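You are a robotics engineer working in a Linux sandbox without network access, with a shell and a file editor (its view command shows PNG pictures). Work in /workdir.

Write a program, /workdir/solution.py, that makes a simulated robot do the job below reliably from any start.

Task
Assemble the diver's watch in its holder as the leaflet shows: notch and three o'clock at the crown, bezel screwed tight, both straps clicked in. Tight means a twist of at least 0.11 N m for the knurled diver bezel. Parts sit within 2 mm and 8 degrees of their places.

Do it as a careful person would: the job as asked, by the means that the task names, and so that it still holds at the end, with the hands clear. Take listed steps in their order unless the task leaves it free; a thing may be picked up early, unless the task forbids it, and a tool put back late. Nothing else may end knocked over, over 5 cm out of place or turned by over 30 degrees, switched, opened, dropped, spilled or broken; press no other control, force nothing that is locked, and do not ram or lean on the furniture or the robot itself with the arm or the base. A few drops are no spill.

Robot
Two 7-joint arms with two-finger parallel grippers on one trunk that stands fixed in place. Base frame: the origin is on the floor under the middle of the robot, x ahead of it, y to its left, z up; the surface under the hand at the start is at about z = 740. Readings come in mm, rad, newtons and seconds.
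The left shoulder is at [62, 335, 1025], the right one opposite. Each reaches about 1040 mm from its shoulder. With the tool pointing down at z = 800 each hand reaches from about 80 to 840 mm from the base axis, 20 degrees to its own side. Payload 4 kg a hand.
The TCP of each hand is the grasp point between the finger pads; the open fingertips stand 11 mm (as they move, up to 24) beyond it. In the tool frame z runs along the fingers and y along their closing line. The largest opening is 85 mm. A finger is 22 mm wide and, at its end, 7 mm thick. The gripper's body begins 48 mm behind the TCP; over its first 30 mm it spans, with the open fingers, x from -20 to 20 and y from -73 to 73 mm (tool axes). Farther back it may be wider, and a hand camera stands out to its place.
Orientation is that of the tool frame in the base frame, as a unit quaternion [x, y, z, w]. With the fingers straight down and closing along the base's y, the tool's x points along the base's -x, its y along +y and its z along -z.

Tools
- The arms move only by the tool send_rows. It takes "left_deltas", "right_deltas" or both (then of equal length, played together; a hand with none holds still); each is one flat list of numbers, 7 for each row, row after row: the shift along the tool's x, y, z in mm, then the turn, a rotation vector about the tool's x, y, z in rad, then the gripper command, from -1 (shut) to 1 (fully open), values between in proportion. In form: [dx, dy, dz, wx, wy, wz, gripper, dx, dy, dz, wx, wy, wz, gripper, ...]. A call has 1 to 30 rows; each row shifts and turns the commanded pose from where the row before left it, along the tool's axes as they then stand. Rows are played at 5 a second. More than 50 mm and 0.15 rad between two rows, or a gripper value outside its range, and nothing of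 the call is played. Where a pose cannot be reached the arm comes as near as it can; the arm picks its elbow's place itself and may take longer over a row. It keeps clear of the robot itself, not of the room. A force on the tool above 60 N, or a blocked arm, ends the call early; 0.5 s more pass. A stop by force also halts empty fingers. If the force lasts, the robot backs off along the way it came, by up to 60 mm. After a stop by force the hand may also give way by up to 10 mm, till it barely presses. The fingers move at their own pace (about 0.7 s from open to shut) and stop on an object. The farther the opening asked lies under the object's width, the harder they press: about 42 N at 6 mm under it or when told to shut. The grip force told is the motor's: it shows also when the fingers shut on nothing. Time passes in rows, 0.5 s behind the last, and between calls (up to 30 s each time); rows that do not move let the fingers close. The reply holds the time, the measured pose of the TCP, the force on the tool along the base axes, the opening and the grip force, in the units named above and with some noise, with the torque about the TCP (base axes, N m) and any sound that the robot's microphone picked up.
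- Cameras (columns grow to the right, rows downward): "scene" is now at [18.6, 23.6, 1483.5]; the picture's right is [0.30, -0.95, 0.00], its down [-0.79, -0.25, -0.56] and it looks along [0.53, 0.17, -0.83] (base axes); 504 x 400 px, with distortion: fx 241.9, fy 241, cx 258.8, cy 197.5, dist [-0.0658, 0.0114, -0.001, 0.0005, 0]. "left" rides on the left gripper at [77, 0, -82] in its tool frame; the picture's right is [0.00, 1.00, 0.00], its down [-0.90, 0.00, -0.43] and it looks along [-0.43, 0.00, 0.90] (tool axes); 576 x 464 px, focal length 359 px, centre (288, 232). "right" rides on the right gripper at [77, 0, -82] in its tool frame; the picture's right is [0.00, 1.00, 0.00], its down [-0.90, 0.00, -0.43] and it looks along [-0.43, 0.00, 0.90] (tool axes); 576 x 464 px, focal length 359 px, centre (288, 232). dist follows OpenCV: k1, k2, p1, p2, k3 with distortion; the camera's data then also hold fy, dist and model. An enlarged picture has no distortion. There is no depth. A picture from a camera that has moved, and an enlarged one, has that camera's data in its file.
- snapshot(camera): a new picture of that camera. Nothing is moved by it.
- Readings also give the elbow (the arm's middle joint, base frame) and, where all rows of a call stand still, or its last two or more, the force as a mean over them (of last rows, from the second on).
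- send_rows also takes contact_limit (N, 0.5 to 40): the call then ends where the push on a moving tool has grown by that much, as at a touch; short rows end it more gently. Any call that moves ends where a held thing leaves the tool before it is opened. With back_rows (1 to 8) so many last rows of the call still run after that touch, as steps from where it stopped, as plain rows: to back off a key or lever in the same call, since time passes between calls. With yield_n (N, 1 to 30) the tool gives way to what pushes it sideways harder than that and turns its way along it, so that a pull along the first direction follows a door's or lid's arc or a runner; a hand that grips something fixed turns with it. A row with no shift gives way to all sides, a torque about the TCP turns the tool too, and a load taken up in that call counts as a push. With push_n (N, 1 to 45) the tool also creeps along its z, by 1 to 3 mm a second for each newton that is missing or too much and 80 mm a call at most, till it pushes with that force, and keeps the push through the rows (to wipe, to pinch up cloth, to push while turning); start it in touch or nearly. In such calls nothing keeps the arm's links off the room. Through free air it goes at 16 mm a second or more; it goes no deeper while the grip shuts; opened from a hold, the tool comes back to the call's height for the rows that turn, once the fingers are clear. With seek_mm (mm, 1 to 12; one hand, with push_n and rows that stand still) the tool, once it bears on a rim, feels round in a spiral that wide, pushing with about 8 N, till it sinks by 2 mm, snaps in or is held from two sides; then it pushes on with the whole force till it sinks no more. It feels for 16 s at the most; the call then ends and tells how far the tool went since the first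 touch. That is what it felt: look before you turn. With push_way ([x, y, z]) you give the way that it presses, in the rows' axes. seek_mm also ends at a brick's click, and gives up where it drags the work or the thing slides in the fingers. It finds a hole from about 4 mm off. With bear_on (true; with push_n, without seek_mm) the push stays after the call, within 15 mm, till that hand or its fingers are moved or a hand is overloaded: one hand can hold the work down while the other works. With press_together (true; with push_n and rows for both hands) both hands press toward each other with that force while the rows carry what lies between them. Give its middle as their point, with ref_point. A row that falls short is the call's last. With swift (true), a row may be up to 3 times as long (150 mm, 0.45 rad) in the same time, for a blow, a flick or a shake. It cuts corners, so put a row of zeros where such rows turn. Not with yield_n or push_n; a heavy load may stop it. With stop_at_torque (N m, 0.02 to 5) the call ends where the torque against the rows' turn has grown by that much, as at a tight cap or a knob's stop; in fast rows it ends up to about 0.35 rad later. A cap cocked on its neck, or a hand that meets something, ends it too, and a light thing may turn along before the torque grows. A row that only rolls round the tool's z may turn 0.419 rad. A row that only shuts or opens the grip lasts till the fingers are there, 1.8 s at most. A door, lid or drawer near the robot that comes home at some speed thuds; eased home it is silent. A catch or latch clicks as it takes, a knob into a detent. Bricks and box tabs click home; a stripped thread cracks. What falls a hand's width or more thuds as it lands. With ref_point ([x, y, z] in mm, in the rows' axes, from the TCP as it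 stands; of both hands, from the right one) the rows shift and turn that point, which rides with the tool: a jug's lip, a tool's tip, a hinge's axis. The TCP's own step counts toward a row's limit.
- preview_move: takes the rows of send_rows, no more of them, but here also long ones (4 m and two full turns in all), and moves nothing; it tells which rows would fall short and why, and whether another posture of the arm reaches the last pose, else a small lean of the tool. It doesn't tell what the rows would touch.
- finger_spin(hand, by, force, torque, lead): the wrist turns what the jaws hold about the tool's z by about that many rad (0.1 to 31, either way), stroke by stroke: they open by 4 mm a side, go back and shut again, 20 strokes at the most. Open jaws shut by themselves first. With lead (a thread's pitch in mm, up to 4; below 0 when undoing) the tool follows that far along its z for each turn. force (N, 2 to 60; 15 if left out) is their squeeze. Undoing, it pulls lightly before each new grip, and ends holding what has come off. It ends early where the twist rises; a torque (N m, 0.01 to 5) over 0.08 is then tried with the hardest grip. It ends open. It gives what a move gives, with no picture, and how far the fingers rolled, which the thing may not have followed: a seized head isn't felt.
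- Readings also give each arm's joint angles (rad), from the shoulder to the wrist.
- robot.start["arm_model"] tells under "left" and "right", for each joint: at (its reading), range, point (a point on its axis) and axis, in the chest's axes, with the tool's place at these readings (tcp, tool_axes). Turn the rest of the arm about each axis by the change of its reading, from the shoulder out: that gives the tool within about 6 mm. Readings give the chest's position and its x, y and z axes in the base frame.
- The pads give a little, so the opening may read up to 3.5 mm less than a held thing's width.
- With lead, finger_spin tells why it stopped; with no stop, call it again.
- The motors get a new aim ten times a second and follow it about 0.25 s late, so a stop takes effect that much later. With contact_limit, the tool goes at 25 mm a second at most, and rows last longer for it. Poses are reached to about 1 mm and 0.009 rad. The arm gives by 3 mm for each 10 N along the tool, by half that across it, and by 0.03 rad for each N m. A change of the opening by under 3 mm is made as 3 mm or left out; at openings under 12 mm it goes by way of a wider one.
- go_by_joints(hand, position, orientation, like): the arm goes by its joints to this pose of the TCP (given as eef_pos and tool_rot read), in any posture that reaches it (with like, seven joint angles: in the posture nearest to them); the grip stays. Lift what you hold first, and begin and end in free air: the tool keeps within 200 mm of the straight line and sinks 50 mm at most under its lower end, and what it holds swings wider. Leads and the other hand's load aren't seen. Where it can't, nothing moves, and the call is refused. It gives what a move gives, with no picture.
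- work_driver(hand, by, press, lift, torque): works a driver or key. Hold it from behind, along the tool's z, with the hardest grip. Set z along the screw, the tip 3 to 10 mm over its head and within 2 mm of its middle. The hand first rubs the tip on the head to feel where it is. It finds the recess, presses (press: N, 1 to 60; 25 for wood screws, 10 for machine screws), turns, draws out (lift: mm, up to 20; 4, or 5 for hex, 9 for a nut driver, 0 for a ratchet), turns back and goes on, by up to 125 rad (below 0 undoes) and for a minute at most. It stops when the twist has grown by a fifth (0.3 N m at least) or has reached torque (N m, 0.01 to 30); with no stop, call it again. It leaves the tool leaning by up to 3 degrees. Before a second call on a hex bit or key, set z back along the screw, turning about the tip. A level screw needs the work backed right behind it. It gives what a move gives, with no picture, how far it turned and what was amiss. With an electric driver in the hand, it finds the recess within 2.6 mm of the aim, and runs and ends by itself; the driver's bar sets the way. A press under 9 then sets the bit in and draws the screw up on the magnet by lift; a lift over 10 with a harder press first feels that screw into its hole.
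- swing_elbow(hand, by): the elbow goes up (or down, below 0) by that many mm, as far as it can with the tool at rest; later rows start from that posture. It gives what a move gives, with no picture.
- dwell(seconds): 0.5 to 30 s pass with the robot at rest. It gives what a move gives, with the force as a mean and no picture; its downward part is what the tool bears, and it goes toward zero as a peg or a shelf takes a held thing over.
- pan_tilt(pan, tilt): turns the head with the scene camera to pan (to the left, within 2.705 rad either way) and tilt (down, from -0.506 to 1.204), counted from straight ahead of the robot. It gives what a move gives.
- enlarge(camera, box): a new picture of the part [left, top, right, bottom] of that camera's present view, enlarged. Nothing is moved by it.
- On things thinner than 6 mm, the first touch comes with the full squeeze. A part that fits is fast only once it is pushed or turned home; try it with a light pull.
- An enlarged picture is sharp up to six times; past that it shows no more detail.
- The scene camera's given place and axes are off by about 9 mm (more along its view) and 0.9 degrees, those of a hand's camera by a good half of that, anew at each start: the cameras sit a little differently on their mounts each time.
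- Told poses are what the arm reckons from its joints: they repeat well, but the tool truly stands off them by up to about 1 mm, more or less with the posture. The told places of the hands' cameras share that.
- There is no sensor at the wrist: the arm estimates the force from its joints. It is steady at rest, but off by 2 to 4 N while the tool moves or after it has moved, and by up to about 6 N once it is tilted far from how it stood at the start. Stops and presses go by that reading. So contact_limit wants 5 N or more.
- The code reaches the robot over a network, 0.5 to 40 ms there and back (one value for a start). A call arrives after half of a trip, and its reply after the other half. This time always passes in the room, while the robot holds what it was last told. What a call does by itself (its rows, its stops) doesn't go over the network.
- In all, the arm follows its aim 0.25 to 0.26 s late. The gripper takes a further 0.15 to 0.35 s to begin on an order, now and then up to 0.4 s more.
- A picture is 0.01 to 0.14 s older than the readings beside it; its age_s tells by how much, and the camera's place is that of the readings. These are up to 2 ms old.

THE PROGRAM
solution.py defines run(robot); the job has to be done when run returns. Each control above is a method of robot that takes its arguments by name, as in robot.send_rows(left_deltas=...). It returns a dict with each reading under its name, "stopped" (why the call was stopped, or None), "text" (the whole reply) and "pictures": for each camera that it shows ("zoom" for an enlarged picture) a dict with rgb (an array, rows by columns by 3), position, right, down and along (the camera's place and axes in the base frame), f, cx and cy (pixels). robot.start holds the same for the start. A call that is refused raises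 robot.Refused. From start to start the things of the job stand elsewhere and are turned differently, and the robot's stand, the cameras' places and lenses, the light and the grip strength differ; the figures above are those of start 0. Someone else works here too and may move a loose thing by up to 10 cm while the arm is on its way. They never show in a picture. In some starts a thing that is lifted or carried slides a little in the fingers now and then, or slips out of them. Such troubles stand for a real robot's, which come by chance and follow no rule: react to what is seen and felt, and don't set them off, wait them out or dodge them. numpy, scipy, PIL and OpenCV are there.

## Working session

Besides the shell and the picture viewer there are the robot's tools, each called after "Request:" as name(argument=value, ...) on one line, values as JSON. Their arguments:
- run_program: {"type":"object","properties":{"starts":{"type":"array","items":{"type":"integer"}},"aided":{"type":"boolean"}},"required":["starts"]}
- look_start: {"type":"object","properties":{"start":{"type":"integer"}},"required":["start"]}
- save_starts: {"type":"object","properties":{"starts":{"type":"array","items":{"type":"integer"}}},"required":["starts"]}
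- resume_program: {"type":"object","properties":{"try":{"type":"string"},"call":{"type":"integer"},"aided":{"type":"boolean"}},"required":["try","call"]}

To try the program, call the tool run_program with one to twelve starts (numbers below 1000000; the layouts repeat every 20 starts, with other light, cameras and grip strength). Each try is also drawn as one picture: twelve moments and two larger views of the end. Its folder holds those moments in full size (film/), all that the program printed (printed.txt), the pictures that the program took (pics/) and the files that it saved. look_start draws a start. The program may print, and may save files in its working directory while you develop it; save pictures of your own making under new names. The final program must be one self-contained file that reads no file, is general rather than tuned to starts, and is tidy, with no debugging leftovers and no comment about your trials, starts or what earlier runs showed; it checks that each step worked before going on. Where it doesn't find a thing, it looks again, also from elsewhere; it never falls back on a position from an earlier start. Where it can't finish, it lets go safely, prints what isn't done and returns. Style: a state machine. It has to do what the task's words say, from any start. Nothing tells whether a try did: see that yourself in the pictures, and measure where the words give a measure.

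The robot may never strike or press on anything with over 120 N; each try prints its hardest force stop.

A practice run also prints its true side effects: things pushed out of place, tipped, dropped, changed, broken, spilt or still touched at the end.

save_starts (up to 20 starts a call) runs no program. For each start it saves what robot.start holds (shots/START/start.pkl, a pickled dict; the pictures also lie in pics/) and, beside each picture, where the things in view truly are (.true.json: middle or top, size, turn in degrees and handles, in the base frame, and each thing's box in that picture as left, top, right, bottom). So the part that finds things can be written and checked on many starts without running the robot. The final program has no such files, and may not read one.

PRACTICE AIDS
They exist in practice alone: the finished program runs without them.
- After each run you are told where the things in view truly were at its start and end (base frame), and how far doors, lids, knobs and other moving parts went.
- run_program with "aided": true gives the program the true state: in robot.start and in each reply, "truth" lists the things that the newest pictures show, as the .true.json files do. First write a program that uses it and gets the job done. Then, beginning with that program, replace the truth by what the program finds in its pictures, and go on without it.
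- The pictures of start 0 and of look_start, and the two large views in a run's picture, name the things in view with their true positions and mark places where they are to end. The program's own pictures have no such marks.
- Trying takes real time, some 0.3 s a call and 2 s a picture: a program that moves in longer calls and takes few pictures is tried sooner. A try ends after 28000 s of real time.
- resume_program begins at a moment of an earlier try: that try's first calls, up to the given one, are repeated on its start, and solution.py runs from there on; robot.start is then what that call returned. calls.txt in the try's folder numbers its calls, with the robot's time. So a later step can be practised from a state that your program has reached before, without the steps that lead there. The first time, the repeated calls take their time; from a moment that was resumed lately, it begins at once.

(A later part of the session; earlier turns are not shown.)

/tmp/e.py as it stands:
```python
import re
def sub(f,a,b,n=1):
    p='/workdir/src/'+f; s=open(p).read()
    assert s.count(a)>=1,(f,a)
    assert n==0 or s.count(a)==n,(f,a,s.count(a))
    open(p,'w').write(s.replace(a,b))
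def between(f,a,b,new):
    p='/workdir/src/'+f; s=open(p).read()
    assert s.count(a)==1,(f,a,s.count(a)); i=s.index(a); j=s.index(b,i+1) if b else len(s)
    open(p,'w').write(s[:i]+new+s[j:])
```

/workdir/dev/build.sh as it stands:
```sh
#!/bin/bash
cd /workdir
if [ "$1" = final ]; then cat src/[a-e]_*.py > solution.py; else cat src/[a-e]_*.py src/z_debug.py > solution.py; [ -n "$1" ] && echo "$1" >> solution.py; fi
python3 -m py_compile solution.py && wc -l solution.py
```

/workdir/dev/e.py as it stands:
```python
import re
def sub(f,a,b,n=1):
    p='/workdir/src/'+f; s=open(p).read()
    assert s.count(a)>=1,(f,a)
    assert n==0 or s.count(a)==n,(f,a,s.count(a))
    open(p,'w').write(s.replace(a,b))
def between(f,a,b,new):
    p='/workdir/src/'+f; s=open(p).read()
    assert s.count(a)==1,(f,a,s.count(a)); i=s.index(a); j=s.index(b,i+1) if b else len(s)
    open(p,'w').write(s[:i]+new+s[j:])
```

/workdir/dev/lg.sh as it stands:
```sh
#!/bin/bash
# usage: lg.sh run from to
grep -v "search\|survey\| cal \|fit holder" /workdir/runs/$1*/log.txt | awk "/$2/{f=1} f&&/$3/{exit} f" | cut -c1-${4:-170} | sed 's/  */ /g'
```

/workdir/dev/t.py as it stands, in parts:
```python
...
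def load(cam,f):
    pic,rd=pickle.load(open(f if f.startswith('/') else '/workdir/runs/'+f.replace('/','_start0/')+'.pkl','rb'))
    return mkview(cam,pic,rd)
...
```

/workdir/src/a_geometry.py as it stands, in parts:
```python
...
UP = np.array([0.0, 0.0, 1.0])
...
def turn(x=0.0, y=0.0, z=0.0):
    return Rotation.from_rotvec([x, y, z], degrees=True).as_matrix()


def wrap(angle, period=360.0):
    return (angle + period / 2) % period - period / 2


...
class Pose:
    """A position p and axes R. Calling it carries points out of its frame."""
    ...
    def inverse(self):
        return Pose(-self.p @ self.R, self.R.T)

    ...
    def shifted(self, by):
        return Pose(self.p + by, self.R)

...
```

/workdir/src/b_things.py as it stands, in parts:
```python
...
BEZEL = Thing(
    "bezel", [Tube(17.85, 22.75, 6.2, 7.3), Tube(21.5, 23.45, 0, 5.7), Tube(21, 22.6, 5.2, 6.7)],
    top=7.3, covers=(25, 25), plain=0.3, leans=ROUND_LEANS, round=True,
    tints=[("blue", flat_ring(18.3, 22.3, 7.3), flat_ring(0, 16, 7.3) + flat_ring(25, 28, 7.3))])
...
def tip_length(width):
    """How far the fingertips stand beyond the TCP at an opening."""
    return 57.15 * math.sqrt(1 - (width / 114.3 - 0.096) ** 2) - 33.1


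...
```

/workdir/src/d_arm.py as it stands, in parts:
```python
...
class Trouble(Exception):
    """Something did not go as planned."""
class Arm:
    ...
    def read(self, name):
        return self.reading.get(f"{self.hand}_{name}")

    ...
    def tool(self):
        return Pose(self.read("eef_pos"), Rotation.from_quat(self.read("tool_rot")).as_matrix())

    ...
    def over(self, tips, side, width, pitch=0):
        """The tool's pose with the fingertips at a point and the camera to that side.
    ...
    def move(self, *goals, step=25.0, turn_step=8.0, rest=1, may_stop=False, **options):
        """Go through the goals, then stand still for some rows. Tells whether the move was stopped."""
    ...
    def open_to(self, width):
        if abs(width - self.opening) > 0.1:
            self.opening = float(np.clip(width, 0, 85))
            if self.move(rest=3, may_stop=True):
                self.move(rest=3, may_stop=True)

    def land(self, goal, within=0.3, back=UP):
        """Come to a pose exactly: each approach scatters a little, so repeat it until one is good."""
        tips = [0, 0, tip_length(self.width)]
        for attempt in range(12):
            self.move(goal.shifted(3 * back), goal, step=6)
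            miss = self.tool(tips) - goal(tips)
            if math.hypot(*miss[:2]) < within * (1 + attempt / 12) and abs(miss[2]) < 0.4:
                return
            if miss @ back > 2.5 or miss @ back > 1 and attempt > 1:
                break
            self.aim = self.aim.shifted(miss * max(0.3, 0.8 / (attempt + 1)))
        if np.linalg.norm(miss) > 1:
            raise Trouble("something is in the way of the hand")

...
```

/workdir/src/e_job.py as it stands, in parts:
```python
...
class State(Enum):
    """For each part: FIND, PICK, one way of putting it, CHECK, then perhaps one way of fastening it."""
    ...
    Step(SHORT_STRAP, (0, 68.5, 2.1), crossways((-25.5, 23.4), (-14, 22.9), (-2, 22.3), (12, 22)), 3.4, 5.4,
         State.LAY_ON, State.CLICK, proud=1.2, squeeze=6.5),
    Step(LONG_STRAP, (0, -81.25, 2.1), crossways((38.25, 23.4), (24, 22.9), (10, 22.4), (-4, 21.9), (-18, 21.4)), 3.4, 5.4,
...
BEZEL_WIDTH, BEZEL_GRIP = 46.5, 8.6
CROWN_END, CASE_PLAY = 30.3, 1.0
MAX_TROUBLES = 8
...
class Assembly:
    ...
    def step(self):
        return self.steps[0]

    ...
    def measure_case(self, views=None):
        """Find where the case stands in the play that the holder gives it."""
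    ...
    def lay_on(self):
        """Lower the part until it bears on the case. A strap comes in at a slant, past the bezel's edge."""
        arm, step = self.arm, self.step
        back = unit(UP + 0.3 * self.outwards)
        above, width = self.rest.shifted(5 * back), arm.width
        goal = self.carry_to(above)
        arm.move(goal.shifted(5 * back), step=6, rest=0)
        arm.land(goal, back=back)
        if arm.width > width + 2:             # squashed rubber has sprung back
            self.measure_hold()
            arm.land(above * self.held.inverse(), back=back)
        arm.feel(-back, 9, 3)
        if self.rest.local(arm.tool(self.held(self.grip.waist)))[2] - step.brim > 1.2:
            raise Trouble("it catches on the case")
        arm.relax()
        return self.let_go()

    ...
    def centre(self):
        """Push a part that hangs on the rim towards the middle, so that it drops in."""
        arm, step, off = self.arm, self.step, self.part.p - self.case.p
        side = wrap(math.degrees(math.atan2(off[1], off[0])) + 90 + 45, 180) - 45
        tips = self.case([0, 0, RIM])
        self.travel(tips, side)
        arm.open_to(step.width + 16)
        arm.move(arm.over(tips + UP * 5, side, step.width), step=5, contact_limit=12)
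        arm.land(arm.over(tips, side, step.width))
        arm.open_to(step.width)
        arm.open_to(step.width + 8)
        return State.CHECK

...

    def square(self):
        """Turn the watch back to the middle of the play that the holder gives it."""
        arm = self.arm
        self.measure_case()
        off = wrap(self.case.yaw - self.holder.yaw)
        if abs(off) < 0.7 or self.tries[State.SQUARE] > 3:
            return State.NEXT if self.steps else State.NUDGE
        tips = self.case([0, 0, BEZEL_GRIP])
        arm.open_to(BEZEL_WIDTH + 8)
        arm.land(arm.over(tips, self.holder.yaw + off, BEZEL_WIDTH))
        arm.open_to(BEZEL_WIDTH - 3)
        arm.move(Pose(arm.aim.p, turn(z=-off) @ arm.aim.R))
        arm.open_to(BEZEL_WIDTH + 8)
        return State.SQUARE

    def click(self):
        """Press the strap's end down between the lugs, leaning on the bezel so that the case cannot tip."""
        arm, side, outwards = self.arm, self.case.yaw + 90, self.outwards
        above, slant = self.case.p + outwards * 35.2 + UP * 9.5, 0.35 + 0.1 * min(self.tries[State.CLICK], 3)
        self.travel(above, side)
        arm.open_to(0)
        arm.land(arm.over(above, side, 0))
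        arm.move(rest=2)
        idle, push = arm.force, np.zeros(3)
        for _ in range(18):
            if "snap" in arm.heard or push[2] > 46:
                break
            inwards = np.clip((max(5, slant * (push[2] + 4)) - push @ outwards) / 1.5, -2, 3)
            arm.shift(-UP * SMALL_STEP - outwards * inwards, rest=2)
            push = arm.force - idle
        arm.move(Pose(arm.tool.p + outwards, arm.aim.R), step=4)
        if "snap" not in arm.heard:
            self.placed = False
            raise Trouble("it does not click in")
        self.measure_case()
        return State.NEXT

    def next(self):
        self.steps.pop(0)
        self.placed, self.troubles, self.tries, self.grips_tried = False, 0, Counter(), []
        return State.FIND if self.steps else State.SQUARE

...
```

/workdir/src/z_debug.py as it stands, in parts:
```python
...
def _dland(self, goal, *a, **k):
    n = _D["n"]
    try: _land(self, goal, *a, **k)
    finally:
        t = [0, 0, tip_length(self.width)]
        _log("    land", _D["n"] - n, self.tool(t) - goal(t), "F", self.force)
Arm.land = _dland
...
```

```bash
cd /workdir; dev/lg.sh 045_start17 "^LAY_ON long" "^NEXT" 150 | grep -v " T [^l]" | head -75
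```

```text
LAY_ON long strap call 518 t 750 cpu 1 w 23.6/20.8 
 . 519 tips [179.93 -37.49 20.59] b 100.8 F [ 0.2 -0.6 -1. ] Mz -0.01 w 23.6 20.7
 T long diver strap [444.0, -32.0, 789.0] -79.0 0 [787.0, 791.0]
 . 520 tips [ 0.81 -44.75 20.29] b 89.5 F [ 0.6 -0.9 -1. ] Mz 0.11 w 23.6 21.3
 T long diver strap [437.0, 154.0, 788.0] -90.0 0 [786.0, 791.0]
 fit long strap [1] [ 0.8 -83.65 22.49] yaw -0.2 tilt 0.1 met 0.66 moved [-0.55 0.1 -0.06] [ 0.04 -0.3 0.15]
 fit long strap [1] [ 0.82 -81.44 22.95] yaw -0.2 tilt 0.1 met 0.68 moved [ 1.66 0.11 -0.53] [ 0.07 -0.28 0.17]
 . 522 tips [ 0.57 -45.65 10.29] b 89.5 F [-0.2 -0. 1. ] Mz 0.18 w 23.6 20.9
 T long diver strap [436.0, 155.0, 778.0] -90.0 0 [776.0, 781.0]
 . 523 tips [ 0.17 -44.25 5.69] b 89.5 F [ 0.1 -0.1 0.1] Mz 0.08 w 23.6 21.3
 T long diver strap [437.0, 155.0, 774.0] -90.0 0 [772.0, 776.0]
 . 524 tips [ 0.21 -44.35 5.89] b 89.5 F [-1.1 -0.51 -0.8 ] Mz 0.14 w 23.6 21.2
 . 525 tips [ 0.52 -45.25 5.39] b 89.5 F [ 0.7 -0.2 -0.3] Mz 0.18 w 23.6 20.2
 T long diver strap [436.0, 155.0, 773.0] -90.0 0 [771.0, 776.0]
 . 526 tips [ 0.42 -45.45 6.09] b 89.5 F [ 0.3 -0.1 0. ] Mz 0.21 w 23.6 20.6
 T long diver strap [436.0, 155.0, 774.0] -90.0 0 [772.0, 777.0]
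 land 4 [-0.28 -0.02 0.16] F [-0.1 -0.3 0. ]
 . 527 tips [ 0.42 -45.45 6.19] b 89.5 F [ 0.33 -0.24 0.04] Mz 0.2 w 23.6 20.7
 . 528 tips [ 1.26 -44.14 3.99] b 89.5 F [-0.03 -1.16 -0.22] Mz 0.17 w 23.6 21.2
 T long diver strap [437.0, 154.0, 772.0] -90.0 0 [770.0, 774.0]
 . 529 tips [ 1.11 -43.75 1.09] b 89.5 F [-0.59 -1.12 0.11] Mz 0.22 w 23.6 20.8
 T long diver strap [438.0, 154.0, 769.0] -90.0 0 [767.0, 772.0]
 . 530 tips [ 1.11 -42.9 0.79] b 89.5 F [-0.39 -3.34 3.45] Mz 0.28 w 23.6 21.3
 T long diver strap [438.0, 154.0, 769.0] -90.0 0 [767.0, 771.0]
 . 531 tips [ 1.11 -42.95 0.89] b 89.5 F [-0.29 -2.1 0.2 ] Mz 0.28 w 23.6 21.1
 . 532 tips [ 1.11 -42.95 1.47] b 89.5 F [-0.32 -1.85 -0.29] Mz 0.28 w 31.6 0.0
 T long diver strap [438.0, 154.0, 769.0] -90.0 1 [766.0, 772.0]
CHECK long strap call 532 t 766 cpu 1 w 31.6/0.0 
 fit case [2, 3] [ 0.82 -0.63 0. ] yaw 1.5 tilt 0.0 met 0.34 moved [ 0.6 0.75 -0. ] [-0. 0. 1.19]
 fit case [2, 3] [ 0.4 -0.53 -0.72] yaw 1.2 tilt 0.4 met 0.37 moved [-0.41 0.11 -0.72] [ 0.2 0.31 -0.32]
 fit long strap [2, 3] [ 0.77 -82.68 2.34] yaw -0.2 tilt 1.5 met 0.64 moved [-2.24 -0.77 -0.96] [ 0.9 1.15 -1.74]
 fit long strap [2, 3] [ 0.31 -82.51 1.59] yaw 0.1 tilt 1.8 met 0.69 moved [-2.7 -0.59 -2.71] [ 0.36 1.74 -1.45]
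 fit long strap [2, 3] [ 0.33 -82.51 1.62] yaw 0.1 tilt 1.8 met 0.69 moved [-2.68 -0.59 -6.68] [ 0.34 1.73 -1.43]
 fit long strap [2, 3] [ 1. -82.32 7.48] yaw -0.0 tilt 11.1 met 0.37 moved [-2.01 -0.42 -4.82] [ 1.4 11.01 -1.67]
 TROUBLE Trouble('it lies askew')
RECOVER long strap call 538 t 773 cpu 3 w 85.2/0.1 
FIND long strap call 539 t 776 cpu 3 w 85.2/0.0 
 fit long strap [4, 5] [ 1.18 -81.01 3.59] yaw -0.2 tilt 0.9 met 0.80 moved [0.36 0.33 3.63] [0.66 0.69 2.46]
 fit long strap [4, 5] [ 1.18 -81.12 3.57] yaw -0.2 tilt 1.0 met 0.80 moved [0.05 1.09 1.57] [ 0.76 0.71 -0.53]
 fit long strap [4, 5] [ 1.16 -83.07 3.52] yaw -0.2 tilt 1.4 met 0.70 moved [-0.58 2.55 5.8 ] [-7.39 1.28 -0.64]
 fit long strap [4, 5] [ 1.17 -80.73 3.67] yaw -0.2 tilt 0.8 met 0.80 moved [ 0.26 -3.57 -0.32] [ 0.5 0.63 -0.57]
 fit long strap [4, 5] [ 1.17 -81.02 3.62] yaw -0.2 tilt 1.0 met 0.80 moved [ 0.19 0.82 -2.97] [-7.29 0.69 -0.59]
 fit long strap [4, 5] [ 1.37 -81.17 2.79] yaw -0.4 tilt 0.0 met 0.61 moved [ 0.19 -0.05 0. ] [-0. -0. -0.19]
PICK long strap call 544 t 781 cpu 31 w 85.2/0.1 
 grip of 14 part [438.57 153.17 766.11] yaw -90.6 tilt 0.0 cost 0 side -1 tips [38.25 -0.43 -2. ] pitch 0 grounded False proper True
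 land 4 [ 0.18 -0.29 0.17] F [-1.4 -0.8 -0.3]
LAY_ON long strap call 552 t 820 cpu 31 w 23.6/20.6 
 . 553 tips [ 1.61 -43.34 20.49] b 89.1 F [ 0.6 -0.2 -1.7] Mz 0.16 w 23.6 19.9
 T long diver strap [438.0, 154.0, 789.0] -90.0 1 [786.0, 792.0]
 . 554 tips [ 2.32 -45.03 21.09] b 90.7 F [ 0.6 -0.2 -0.9] Mz 0.18 w 23.6 20.9
 T long diver strap [436.0, 152.0, 790.0] -89.0 1 [787.0, 793.0]
 fit long strap [6] [ 3.06 -83.34 23.51] yaw 1.1 tilt 0.9 met 0.59 moved [ 0.09 0.01 -0.02] [-0.01 -0.88 0.13]
 fit long strap [6] [ 3.08 -84.29 23.81] yaw 1.1 tilt 0.6 met 0.68 moved [-0.81 0.06 -1.28] [-0.06 0.56 0.18]
 . 556 tips [ 2.33 -46.31 10.39] b 90.6 F [ 0.5 -0.7 0. ] Mz 0.32 w 23.6 20.2
 T long diver strap [435.0, 152.0, 778.0] -89.0 2 [775.0, 782.0]
 . 557 tips [ 1.92 -45.21 6.39] b 90.7 F [ 1. 0.5 -0.9] Mz 0.21 w 23.6 20.3
 T long diver strap [436.0, 152.0, 774.0] -89.0 2 [771.0, 778.0]
 land 1 [-0.26 0.08 0.14] F [ 0.5 -1. -0.9]
 . 558 tips [ 2.02 -45.11 6.49] b 90.7 F [ 1.02 0.47 -0.94] Mz 0.21 w 23.6 20.9
 . 559 tips [ 1.92 -44.31 4.19] b 90.7 F [-0.32 -0.82 -1.4 ] Mz 0.12 w 23.6 20.5
 T long diver strap [437.0, 152.0, 772.0] -89.0 2 [768.0, 776.0]
 . 560 tips [ 1.92 -44.21 2.19] b 90.7 F [-0.08 -1.27 -1.12] Mz 0.05 w 23.6 21.2
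 T long diver strap [437.0, 152.0, 770.0] -89.0 2 [767.0, 774.0]
 . 561 tips [ 1.81 -43.2 0.09] b 90.7 F [ 0.68 -0.13 0.37] Mz 0.14 w 23.6 20.7
 T long diver strap [438.0, 153.0, 769.0] -89.0 1 [766.0, 772.0]
 . 562 tips [ 1.81 -43.06 -0.11] b 90.7 F [ 0.46 -1.83 4.03] Mz 0.15 w 23.6 21.2
 T long diver strap [438.0, 153.0, 769.0] -89.0 1 [766.0, 771.0]
 . 563 tips [ 1.81 -43.21 -0.01] b 90.8 F [ 0.6 -0.2 0.2] Mz 0.14 w 23.6 20.7
 T long diver strap [438.0, 153.0, 769.0] -89.0 1 [766.0, 772.0]
 . 564 tips [ 1.81 -43.22 0.58] b 90.8 F [ 0.76 -0.1 -0.26] Mz 0.13 w 31.6 0.1
CHECK long strap call 564 t 832 cpu 32 w 31.6/0.1 
 fit case [7, 8] [ 0.57 -1.14 0. ] yaw 2.8 tilt 0.0 met 0.37 moved [-0.26 -0.51 -0. ] [ 0. -0. 1.26]
 fit case [7, 8] [ 0.29 -1.06 -0.67] yaw 2.8 tilt 0.2 met 0.41 moved [-0.28 0.1 -0.67] [-0.15 0.15 -0.03]
 fit long strap [7, 8] [ 2.84 -82.16 3.09] yaw 1.2 tilt 0.9 met 0.68 moved [-1.69 0.22 -0.21] [ 0.54 0.77 -1.62]
 fit long strap [7, 8] [ 2.74 -82.06 2.93] yaw 1.4 tilt 1.0 met 0.68 moved [-1.78 0.33 -1.37] [ 0.22 0.96 -1.43]
```

```bash
cd /workdir; cat > dev/clk.sh <<'EOF'
#!/bin/bash
# truth of case and straps at each state from the first strap on
awk '/^LAY_ON short|^LAY_ON long/{f=1} /T steel/{c=$5 $6 $8} /T short/{s=$5 $6 $8} /T long/{l=$5 $6 $8} f&&/^[A-Z]/&&!/^(FIND|PICK|RECOVER|LEAVE)/{print $1,$2,"case",c,"short",s,"long",l} f&&/heard/{print "  snap"}' /workdir/runs/$1/log.txt | sed 's/\.0//g'
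EOF
chmod +x dev/clk.sh; for r in 041_start15 041_start18 045_start17; do echo == $r; dev/clk.sh $r; done; dev/lg.sh 041_start15 "^CLICK short" "^NEXT" 120 | grep -v " T [^s]\| T stem"
```

```text
== 041_start15
LAY_ON short case [571,155,-90 short [513,13,-82 long [520,-59,-82
CHECK short case [570,155,-91 short [639,155,-90 long [520,-59,-82
CLICK short case [570,155,-91 short [639,155,-90 long [520,-59,-82
  snap
NEXT short case [569,155,-92 short 461tcpu long [520,-59,-82
LAY_ON long case [569,155,-92 short 461tcpu long [520,-59,-82
CHECK long case [570,155,-91 short [639,155,-89 long [489,157,-92
CLICK long case [570,155,-91 short [639,155,-89 long [489,157,-92
  snap
NEXT long case [571,155,-92 short [640,154,-90 long 517tcpu
SQUARE call case [571,155,-92 short [640,154,-90 long 517tcpu
SQUARE call case [571,155,-90 short [640,157,-88 long [490,155,-90
NUDGE call case [571,155,-90 short [640,157,-88 long [490,155,-90
REVIEW call case [570,156,-90 short [639,158,-88 long [489,156,-90
== 041_start18
LAY_ON short case [520,206,-90 short [439,98,-107 long [415,30,-107
CHECK short case [520,206,-89 short [589,206,-89 long [415,30,-107
CLICK short case [520,206,-89 short [589,206,-89 long [415,30,-107
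  snap
NEXT short case [519,205,-91 short 392tcpu long [415,30,-107
LAY_ON long case [519,205,-91 short 392tcpu long [415,30,-107
CHECK long case [520,205,-91 short [589,205,-89 long [438,206,-90
CLICK long case [520,205,-91 short [589,205,-89 long [438,206,-90
  snap
NEXT long case [521,205,-90 short [590,206,-88 long 449tcpu
SQUARE call case [521,205,-90 short [590,206,-88 long 449tcpu
NUDGE call case [521,205,-90 short [590,206,-88 long 449tcpu
REVIEW call case [520,206,-90 short [589,207,-88 long [439,206,-90
== 045_start17
LAY_ON long case  short  long 
CHECK long case [520,155,-89 short [589,156,-89 long [438,154,-90
LAY_ON long case [520,155,-88 short [589,157,-89 long [438,154,-90
CHECK long case [519,155,-87 short [588,158,-88 long [438,153,-89
CLICK long case [519,155,-87 short [588,158,-88 long [438,153,-89
  snap
NEXT long case [521,155,-87 short [590,158,-88 long 592tcpu
SQUARE call case [521,155,-87 short [590,158,-88 long 592tcpu
SQUARE call case [521,155,-90 short [590,155,-90 long [439,157,-92
NUDGE call case [521,155,-90 short [590,155,-90 long [439,157,-92
REVIEW call case [520,156,-90 short [589,156,-91 long [439,158,-92
CLICK short strap call 438 t 584 cpu 46 w 85.1/0.0 
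 . 439 tips [ 0.78 34.63 34.18] b 44.6 F [-2.4 -1.1 -0.5] Mz -0.12 w 85.1 0.2
 . 440 tips [ 1.32 35.01 34.48] b 89.2 F [-0.7 -1.5 2.5] Mz -0.16 w 85.1 0.1
 . 441 tips [ 1.34 35.01 21.1 ] b 89.2 F [-0.72 -1.48 2.53] Mz -0.17 w 0.0 14.1
 . 442 tips [ 1.44 35.51 9. ] b 89.2 F [-1.7 -0.3 1.8] Mz -0.19 w 0.0 13.6
 . 443 tips [ 0.64 34.91 9.4 ] b 89.2 F [-1.3 0.7 0.7] Mz -0.12 w 0.0 13.7
 . 444 tips [ 1.54 35.01 9.4 ] b 89.2 F [-0.9 -0.3 1.1] Mz -0.08 w 0.0 13.9
 . 445 tips [ 1.44 34.51 9.9 ] b 89.2 F [-2.2 2.1 0.8] Mz -0.08 w 0.0 14.0
 . 446 tips [ 1.24 35.36 9.8 ] b 89.2 F [-2.4 1.1 1.3] Mz -0.05 w 0.0 13.8
 land 5 [ 0.11 -0.13 0.3 ] F [1.1 2.4 1.3]
 . 447 tips [ 1.14 35.21 9.7 ] b 89.2 F [-2.42 1.16 1.22] Mz -0.04 w 0.0 14.1
 . 448 tips [ 0.45 33.1 7.8 ] b 89.2 F [-2.06 3.49 2.43] Mz -0.05 w 0.0 13.4
 T steel diver case [569.0, 155.0, 770.0] -91.0 0 [764.0, 776.0]
 T short diver strap [638.0, 155.0, 769.0] -90.0 1 [766.0, 773.0]
 . 449 tips [ 0.55 33.14 7.3 ] b 89.3 F [-3.08 5.06 4.36] Mz 0.02 w 0.0 14.4
 T short diver strap [638.0, 155.0, 770.0] -90.0 0 [767.0, 773.0]
 . 450 tips [ 0.75 33.34 7.3 ] b 89.3 F [-3.46 4.27 7.41] Mz 0.02 w 0.0 13.5
 . 451 tips [ 0.8 33.29 7.3 ] b 89.3 F [-3. 6.22 9.73] Mz -0.03 w 0.0 13.7
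 T short diver strap [638.0, 155.0, 769.0] -90.0 0 [766.0, 773.0]
 . 452 tips [ 0.9 33.39 7.2 ] b 89.3 F [-3.32 5.45 12.65] Mz -0.02 w 0.0 14.3
 T steel diver case [569.0, 155.0, 770.0] -91.0 1 [764.0, 776.0]
 T short diver strap [638.0, 155.0, 769.0] -90.0 1 [766.0, 772.0]
 . 453 tips [ 1. 33.28 7.1 ] b 89.3 F [-3.75 7.42 14.97] Mz -0.02 w 0.0 14.0
 T steel diver case [569.0, 155.0, 770.0] -92.0 1 [764.0, 776.0]
 ! 454 send_rows ['heard: snap']
 . 454 tips [ 1.04 33.28 6.41] b 89.3 F [-2.86 8.32 17.27] Mz -0.07 w 0.0 13.6
 T steel diver case [569.0, 155.0, 770.0] -92.0 0 [764.0, 775.0]
 T short diver strap [638.0, 155.0, 769.0] -90.0 0 [766.0, 771.0]
 . 455 tips [ 1.15 33.2 6.4 ] b 89.2 F [-2. 1.3 2.3] Mz -0.03 w 0.0 13.8
 T steel diver case [569.0, 155.0, 770.0] -92.0 0 [764.0, 776.0]
 T short diver strap [638.0, 155.0, 769.0] -90.0 0 [766.0, 772.0]
 . 456 tips [ 1.05 33.9 20.3 ] b 89.2 F [-2.1 -1.2 -1.8] Mz -0.16 w 0.0 13.9
 . 457 tips [-22.61 36.52 33.88] b 44.6 F [-0.2 0.9 1.5] Mz -0.2 w 85.1 0.0
 . 458 tips [-45.1 40.04 34.08] b 0.1 F [ 0. -2.2 -1.1] Mz -0.15 w 85.1 0.0
 . 460 tips [ 0.17 -0.09 33.98] b 0.2 F [-2.7 -1.8 -0.1] Mz -0.14 w 85.1 0.1
 fit case [62, 63] [-0.17 -1.26 0. ] yaw -1.8 tilt 0.0 met 0.38 moved [-0.75 -1.33 0. ] [-0. -0. -0.97]
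 fit case [62, 63] [-0.41 -1.3 -0.33] yaw -0.8 tilt 1.4 met 0.42 moved [-0.25 -0.05 -0.33] [-1.3 0.61 1.03]
```

```bash
cd /workdir; python3 - <<'EOF'
import json
d=json.load(open('shots/40/pics/000_scene.true.json'))
items=d if isinstance(d,list) else d.get('things',d)
for t in items:
    if 'strap' in str(t) or 'holder' in str(t): print(json.dumps(t)[:420])
if isinstance(d,dict): print(d.keys())
EOF
for r in 7 11 14 16 18 19; do dev/lg.sh 041_start$r "^CLICK short" "^NEXT" 120 | grep -E "^ \.|heard" | awk '/land/{next} {print}' | grep -E "w 0.0|heard" | tail -n +3 | awk '/heard/{printf "SNAP "; next} {gsub(/[\[\]]/," "); printf "(%s %s|%s %.0f) ", $4,$6,$10,$12}'; echo; done
```

```text
{"name": "short diver strap", "centre": [470.0, 81.0, 762.0], "size": [24.0, 89.0, 5.0], "yaw": -99.0, "tilt": 0, "foot_top_z": [759.0, 764.0], "box": [262, 190, 278, 214]}
{"name": "long diver strap", "centre": [456.0, 10.0, 761.0], "size": [24.0, 114.0, 4.0], "yaw": -99.0, "tilt": 0, "foot_top_z": [759.0, 763.0], "box": [284, 194, 301, 225]}
{"name": "strap parts board", "centre": [507.0, 38.0, 752.0], "size": [150.0, 270.0, 25.0], "yaw": -99.0, "tilt": 0, "foot_top_z": [740.0, 765.0], "box": [248, 161, 315, 241]}
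dict_keys(['time_s', 'things'])
(-0.77 9.7|-0.3 -1) (-0.77 9.9|0.9 -1) (-0.77 9.5|-0.3 -1) (-0.47 9.7|-1.3 -1) (-0.67 9.5|-2.6 -0) (-0.17 9.|-0.8 0) (-0.47 9.9|-0.8 -0) (-0.37 10.1|-0.9 -0) (-0.62 8.6|-0.93 1) (-0.72 8.|-1.48 2) (-0.62 7.2|-1.77 5) (-0.37 7.1|-1.26 10) (-0.07 6.9|-0.59 13) (-0.17 6.91|-1.01 15) (-0.17 6.81|-1.2 19) SNAP (-0.22 6.11|-1.44 21) (-0.32 6.2|-2.5 0) (-0.22 20.7|-1.2 -3) 
(-0.58 9.4|-1.9 -0) (-0.58 9.4|-1.89 -0) (-0.68 7.5|-1.73 1) (-0.33 7.4|-1.92 5) (-0.23 7.2|-2.52 8) (-0.19 7.2|-2.05 12) (-0.19 7.1|-3.12 15) (-0.19 7.1|-2.75 18) SNAP (-0.19 6.11|-3.53 21) (-0.18 6.1|-2.5 3) (-0.38 19.2|-2.2 3) 
(0.75 9.6|1.4 0) (1.65 9.6|-0.2 -0) (1.75 9.8|-0.02 -1) (1.25 8.4|-0.55 2) (1.25 7.3|-0.71 5) (1.45 7.1|-1.73 8) (1.3 7.|-0.86 11) (1.5 6.9|-2. 16) (1.65 6.8|-2.31 17) SNAP (1.6 6.11|-0.21 19) (1.76 6.2|0.8 -1) (1.26 20.4|2. -2) 
(0.46 9.5|-0.5 1) (0.46 9.6|-0.56 1) (0.02 8.1|-1.07 1) (0.36 7.5|-0.72 3) (0.36 7.3|-1.18 7) (0.37 7.2|-1.1 10) (0.37 7.2|-1.34 14) (0.37 7.2|-0.45 16) (0.37 7.1|-1.01 21) (0.42 7.01|-0.63 24) (0.41 7.01|-0.75 26) (0.71 7.01|-1.3 29) SNAP (0.51 6.12|-1.44 33) (0.62 6.2|-0.7 1) (0.22 19.9|-0.5 -0) 
(-0.18 10.1|1.9 0) (-1.08 9.5|2.8 0) (-1.18 9.9|2.2 0) (-1.18 9.4|2.7 -0) (-1.18 9.4|2.63 -0) (-0.18 7.8|2.33 -1) (-0.28 7.5|1.71 3) (-0.38 7.3|1.49 6) (-0.48 7.3|0.51 9) (-0.38 7.1|-0.16 13) (-0.34 7.01|0.37 15) (-0.34 6.91|0.66 18) SNAP (-0.34 6.01|-0.4 20) (-0.33 6.|0.2 -0) (-0.43 20.3|2.1 -0) 
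(-0.87 9.7|-0. 3) (0.53 9.7|-1. 2) (-0.47 9.1|-0.4 1) (-0.07 9.3|1.7 1) (-0.07 9.4|1.67 1) (-0.47 8.5|1.17 1) (-0.17 7.4|1.04 4) (-0.22 7.3|1.13 7) (-0.22 7.1|0.64 13) (-0.12 7.|-0.29 17) (-0.17 7.01|-0.29 20) (-0.07 7.01|-1. 23) (-0.02 6.91|-0.4 27) SNAP (-0.02 6.21|-0.74 29) (-0.07 6.4|0.3 0) (-0.27 19.9|-0.3 -0) 
```

```bash
cd /workdir; sed -i 's|/T short/|/ T short/|; s|/T long/|/ T long/|; s|/T steel/|/ T steel/|' dev/clk.sh; for r in 7 11 14 15 16 17 18 19; do echo -n "$r: "; dev/clk.sh 041_start$r | grep -E "^(LAY_ON short|CLICK|NEXT|REVIEW)" | sed 's/\[[0-9]*,//g; s/case //; s/ short / s/2; s/ long / l/2' | awk '{printf "%s | ", $0}' | sed 's/LAY_ON/LAY/; s/ short//g; s/ long//g' | cut -c1-260; echo; done; for r in 7 11 14 15 16 17 18 19; do grep -E "^(SQUARE|CHECK short|CLICK short|CHECK long)|fit (short|long) strap" runs/041_start$r/log.txt | grep -A1 "^CHECK" | grep fit | sed 's/  */ /g' | cut -c1-130; done
```

```text
7: LAY 256,-90 s142,-71 72,-72 | CLICK 256,-90 s257,-90 72,-72 | NEXT 255,-90 s256,-89 72,-72 | CLICK 255,-91 256,-89 l256,-90 | NEXT 255,-90 256,-89 l256,-91 | REVIEW call 256,-90 257,-89 257,-91 | 

11: LAY 156,-90 s66,-87 -6,-87 | CLICK 156,-90 s156,-90 -6,-87 | NEXT 155,-91 s155,-90 -6,-87 | CLICK 155,-90 156,-89 l155,-90 | NEXT 155,-90 156,-89 l155,-90 | REVIEW call 156,-90 157,-89 157,-91 | 

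14: LAY 154,-91 s33,-117 -31,-116 | CLICK 154,-91 s153,-91 -31,-116 | NEXT 155,-92 s153,-92 -31,-116 | CLICK 154,-90 155,-90 l155,-91 | NEXT 155,-90 154,-91 l156,-91 | REVIEW call 156,-90 156,-90 156,-90 | 

15: LAY 155,-90 s13,-82 -59,-82 | CLICK 155,-91 s155,-90 -59,-82 | NEXT 155,-92 s155,-90 -59,-82 | CLICK 155,-91 155,-89 l157,-92 | NEXT 155,-92 154,-90 l158,-92 | REVIEW call 156,-90 158,-88 156,-90 | 

16: LAY 255,-90 s131,-75 61,-75 | CLICK 255,-90 s255,-90 61,-75 | NEXT 255,-91 s255,-90 61,-75 | CLICK 255,-90 256,-89 l255,-90 | NEXT 255,-90 256,-89 l255,-90 | REVIEW call 256,-90 257,-89 256,-90 | 

17: LAY 155,-90 s40,-79 -32,-79 | CLICK 155,-89 s155,-91 -32,-79 | NEXT 155,-90 s155,-90 -32,-79 | 

18: LAY 206,-90 s98,-107 30,-107 | CLICK 206,-89 s206,-89 30,-107 | NEXT 205,-91 s205,-89 30,-107 | CLICK 205,-91 205,-89 l206,-90 | NEXT 205,-90 206,-88 l205,-90 | REVIEW call 206,-90 207,-88 206,-90 | 

19: LAY 206,-90 s52,-68 -16,-69 | CLICK 206,-91 s205,-90 -16,-69 | NEXT 205,-90 s205,-90 -16,-69 | CLICK 205,-90 205,-89 l205,-90 | NEXT 205,-89 207,-88 l205,-90 | REVIEW call 206,-90 206,-89 207,-91 | 

 fit short strap [58, 59] [-1.06 68.14 3.15] yaw -0.0 tilt 0.8 met 0.50 moved [-0.1 0.32 -0.15] [-0.49 0.6 -0.35]
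 fit long strap [65, 66] [ -0.99 -81.68 2.47] yaw -0.1 tilt 0.9 met 0.61 moved [-0.34 0.17 -0.83] [0.16 0.91 0.54]
 fit short strap [72, 73] [-0.67 68.69 2.93] yaw -0.2 tilt 1.0 met 0.37 moved [ 0.05 0.03 -0.38] [-0.29 0.97 -0.42]
 fit long strap [79, 80] [ 0.2 -81.55 3.11] yaw -0.0 tilt 0.7 met 0.59 moved [ 0.26 0.03 -0.19] [0.44 0.54 0.19]
 fit short strap [62, 63] [ 2.03 68.34 3.25] yaw -0.6 tilt 1.1 met 0.46 moved [ 0.36 0.54 -0.05] [-0.84 0.7 -0.19]
 fit long strap [72, 73] [ 0.78 -80.66 3.24] yaw -0.6 tilt 0.7 met 0.57 moved [-0.87 -0.1 -0.06] [ 0.51 0.53 -0.88]
 fit short strap [60, 61] [ 0.33 69.03 2.99] yaw -0.2 tilt 0.9 met 0.42 moved [-1.28 0.47 -0.31] [-0.16 0.87 0.61]
 fit long strap [67, 68] [ -2.41 -81.42 2.69] yaw -1.4 tilt 0.8 met 0.60 moved [-1.18 -0.01 -0.61] [ 0.16 0.76 -0.17]
 fit short strap [60, 61] [ 0.83 67.82 4.17] yaw 0.1 tilt 0.5 met 0.42 moved [ 0.15 -0.3 0.87] [-0.45 -0.25 0.24]
 fit long strap [69, 70] [ 0.27 -80.8 3.53] yaw 0.1 tilt 3.3 met 0.56 moved [-0.3 0.35 0.29] [0.75 3.18 0.37]
 fit long strap [80, 81] [ -0.67 -82.87 1.97] yaw 0.5 tilt 1.2 met 0.59 moved [-0.95 -0.46 -1.33] [0.03 1.21 0.43]
 fit short strap [78, 79] [ 0.16 67.42 3.05] yaw -0.9 tilt 0.9 met 0.47 moved [ 0.77 0.38 -0.25] [-0.53 0.73 -1.44]
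 fit short strap [58, 59] [-0.8 68.83 3.39] yaw 0.2 tilt 0.5 met 0.42 moved [0.27 0.56 0.09] [-0.45 -0.09 -0.15]
 fit long strap [65, 66] [ -1.03 -81.96 2.83] yaw -0.1 tilt 0.8 met 0.49 moved [ 0.61 -0.13 -0.47] [0.46 0.63 0.97]
 fit short strap [77, 78] [ 0.56 68.15 4.03] yaw -0.3 tilt 1.1 met 0.45 moved [0.24 0.76 0.73] [-1.13 -0.11 0.46]
 fit long strap [84, 85] [ 0.27 -81.9 3.8 ] yaw -0.3 tilt 0.9 met 0.63 moved [ 0.41 -0.01 0.5 ] [ 0.87 0.14 -0.1 ]
```

```bash
cd /workdir; python3 - <<'EOF'
exec(open('dev/e.py').read())
f='e_job.py'
between(f,"    def square(self):","    def click(self):",'''    def square(self):
        """Take the watch by its bezel and set it straight in the play that the holder gives it.

        It goes against the pins opposite the next strap, so that clicking that in cannot turn it.
        """
        arm, away = self.arm, -self.outwards if self.steps else np.zeros(3)
        goal = self.holder.shifted(CASE_PLAY * away)
        self.measure_case()
        for _ in range(3):
            if abs(wrap(self.case.yaw - goal.yaw)) < 0.7 and math.dist(self.case.p, goal.p) < 0.7:
                break
            arm.open_to(BEZEL_WIDTH + 8)
            arm.land(arm.over(self.case([0, 0, BEZEL_GRIP]), self.case.yaw, BEZEL_WIDTH))
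            arm.open_to(BEZEL_WIDTH - 3)
            arm.move(arm.over(goal([0, 0, BEZEL_GRIP]) + 1.5 * away, goal.yaw, BEZEL_WIDTH))
            arm.open_to(BEZEL_WIDTH + 8)
            self.measure_case()
        return State.NUDGE if not self.steps else State.CLICK if self.placed else State.FIND

''')
sub(f,"""                    arm.open_to(step.width + 8)
                    return State.SQUARE""","""                    arm.open_to(step.width + 8)
                    return State.NEXT""")
sub(f,"        return State.FIND if self.steps else State.SQUARE","        return State.SQUARE if BEZEL in dict(self.watch) else State.FIND")
sub(f,"State.LAY_ON, State.CLICK,","State.LAY_ON, State.SQUARE,",2)
sub(f,"""            raise Trouble("it does not click in")
        self.measure_case()
""","""            raise Trouble("it does not click in")
""")
sub(f,"CROWN_END, CASE_PLAY = 30.3, 1.0","CROWN_END, CASE_PLAY = 30.3, 1.1")
sub(f,"        arm.land(goal, back=back)\n        if arm.width > width + 2:","        arm.land(goal, back=back, askew=0.35)\n        if arm.width > width + 2:")
sub(f,"arm.land(above * self.held.inverse(), back=back)","arm.land(above * self.held.inverse(), back=back, askew=0.35)")
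f='d_arm.py'
between(f,"    def land(self","        if np.linalg.norm(miss) > 1:",'''    def land(self, goal, within=0.3, askew=2.0, back=UP):
        """Come to a pose exactly: each approach scatters a little, so repeat it until one is good."""
        tips = [0, 0, tip_length(self.width)]
        for attempt in range(12):
            self.move(goal.shifted(3 * back), goal, step=6)
            miss, turned = self.tool(tips) - goal(tips), wrap(self.tool.yaw - goal.yaw)
            if max(math.hypot(*miss[:2]) / within, abs(turned) / askew) < 1 + attempt / 12 and abs(miss[2]) < 0.4:
                return
            if miss @ back > 2.5 or miss @ back > 1 and attempt > 1:
                break
            share = max(0.3, 0.8 / (attempt + 1))
            self.aim = Pose(self.aim.p + share * miss, turn(z=share * turned) @ self.aim.R)
''')
sub('z_debug.py','self.tool(t) - goal(t), "F"','self.tool(t) - goal(t), "yaw %.2f" % wrap(self.tool.yaw - goal.yaw), "F"')
EOF
grep -n "def next" -A4 src/e_job.py; dev/build.sh
```

```text
627:    def next(self):
628-        self.steps.pop(0)
629-        self.placed, self.troubles, self.tries, self.grips_tried = False, 0, Counter(), []
630-        return State.SQUARE if BEZEL in dict(self.watch) else State.FIND
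631-
1764 solution.py
```

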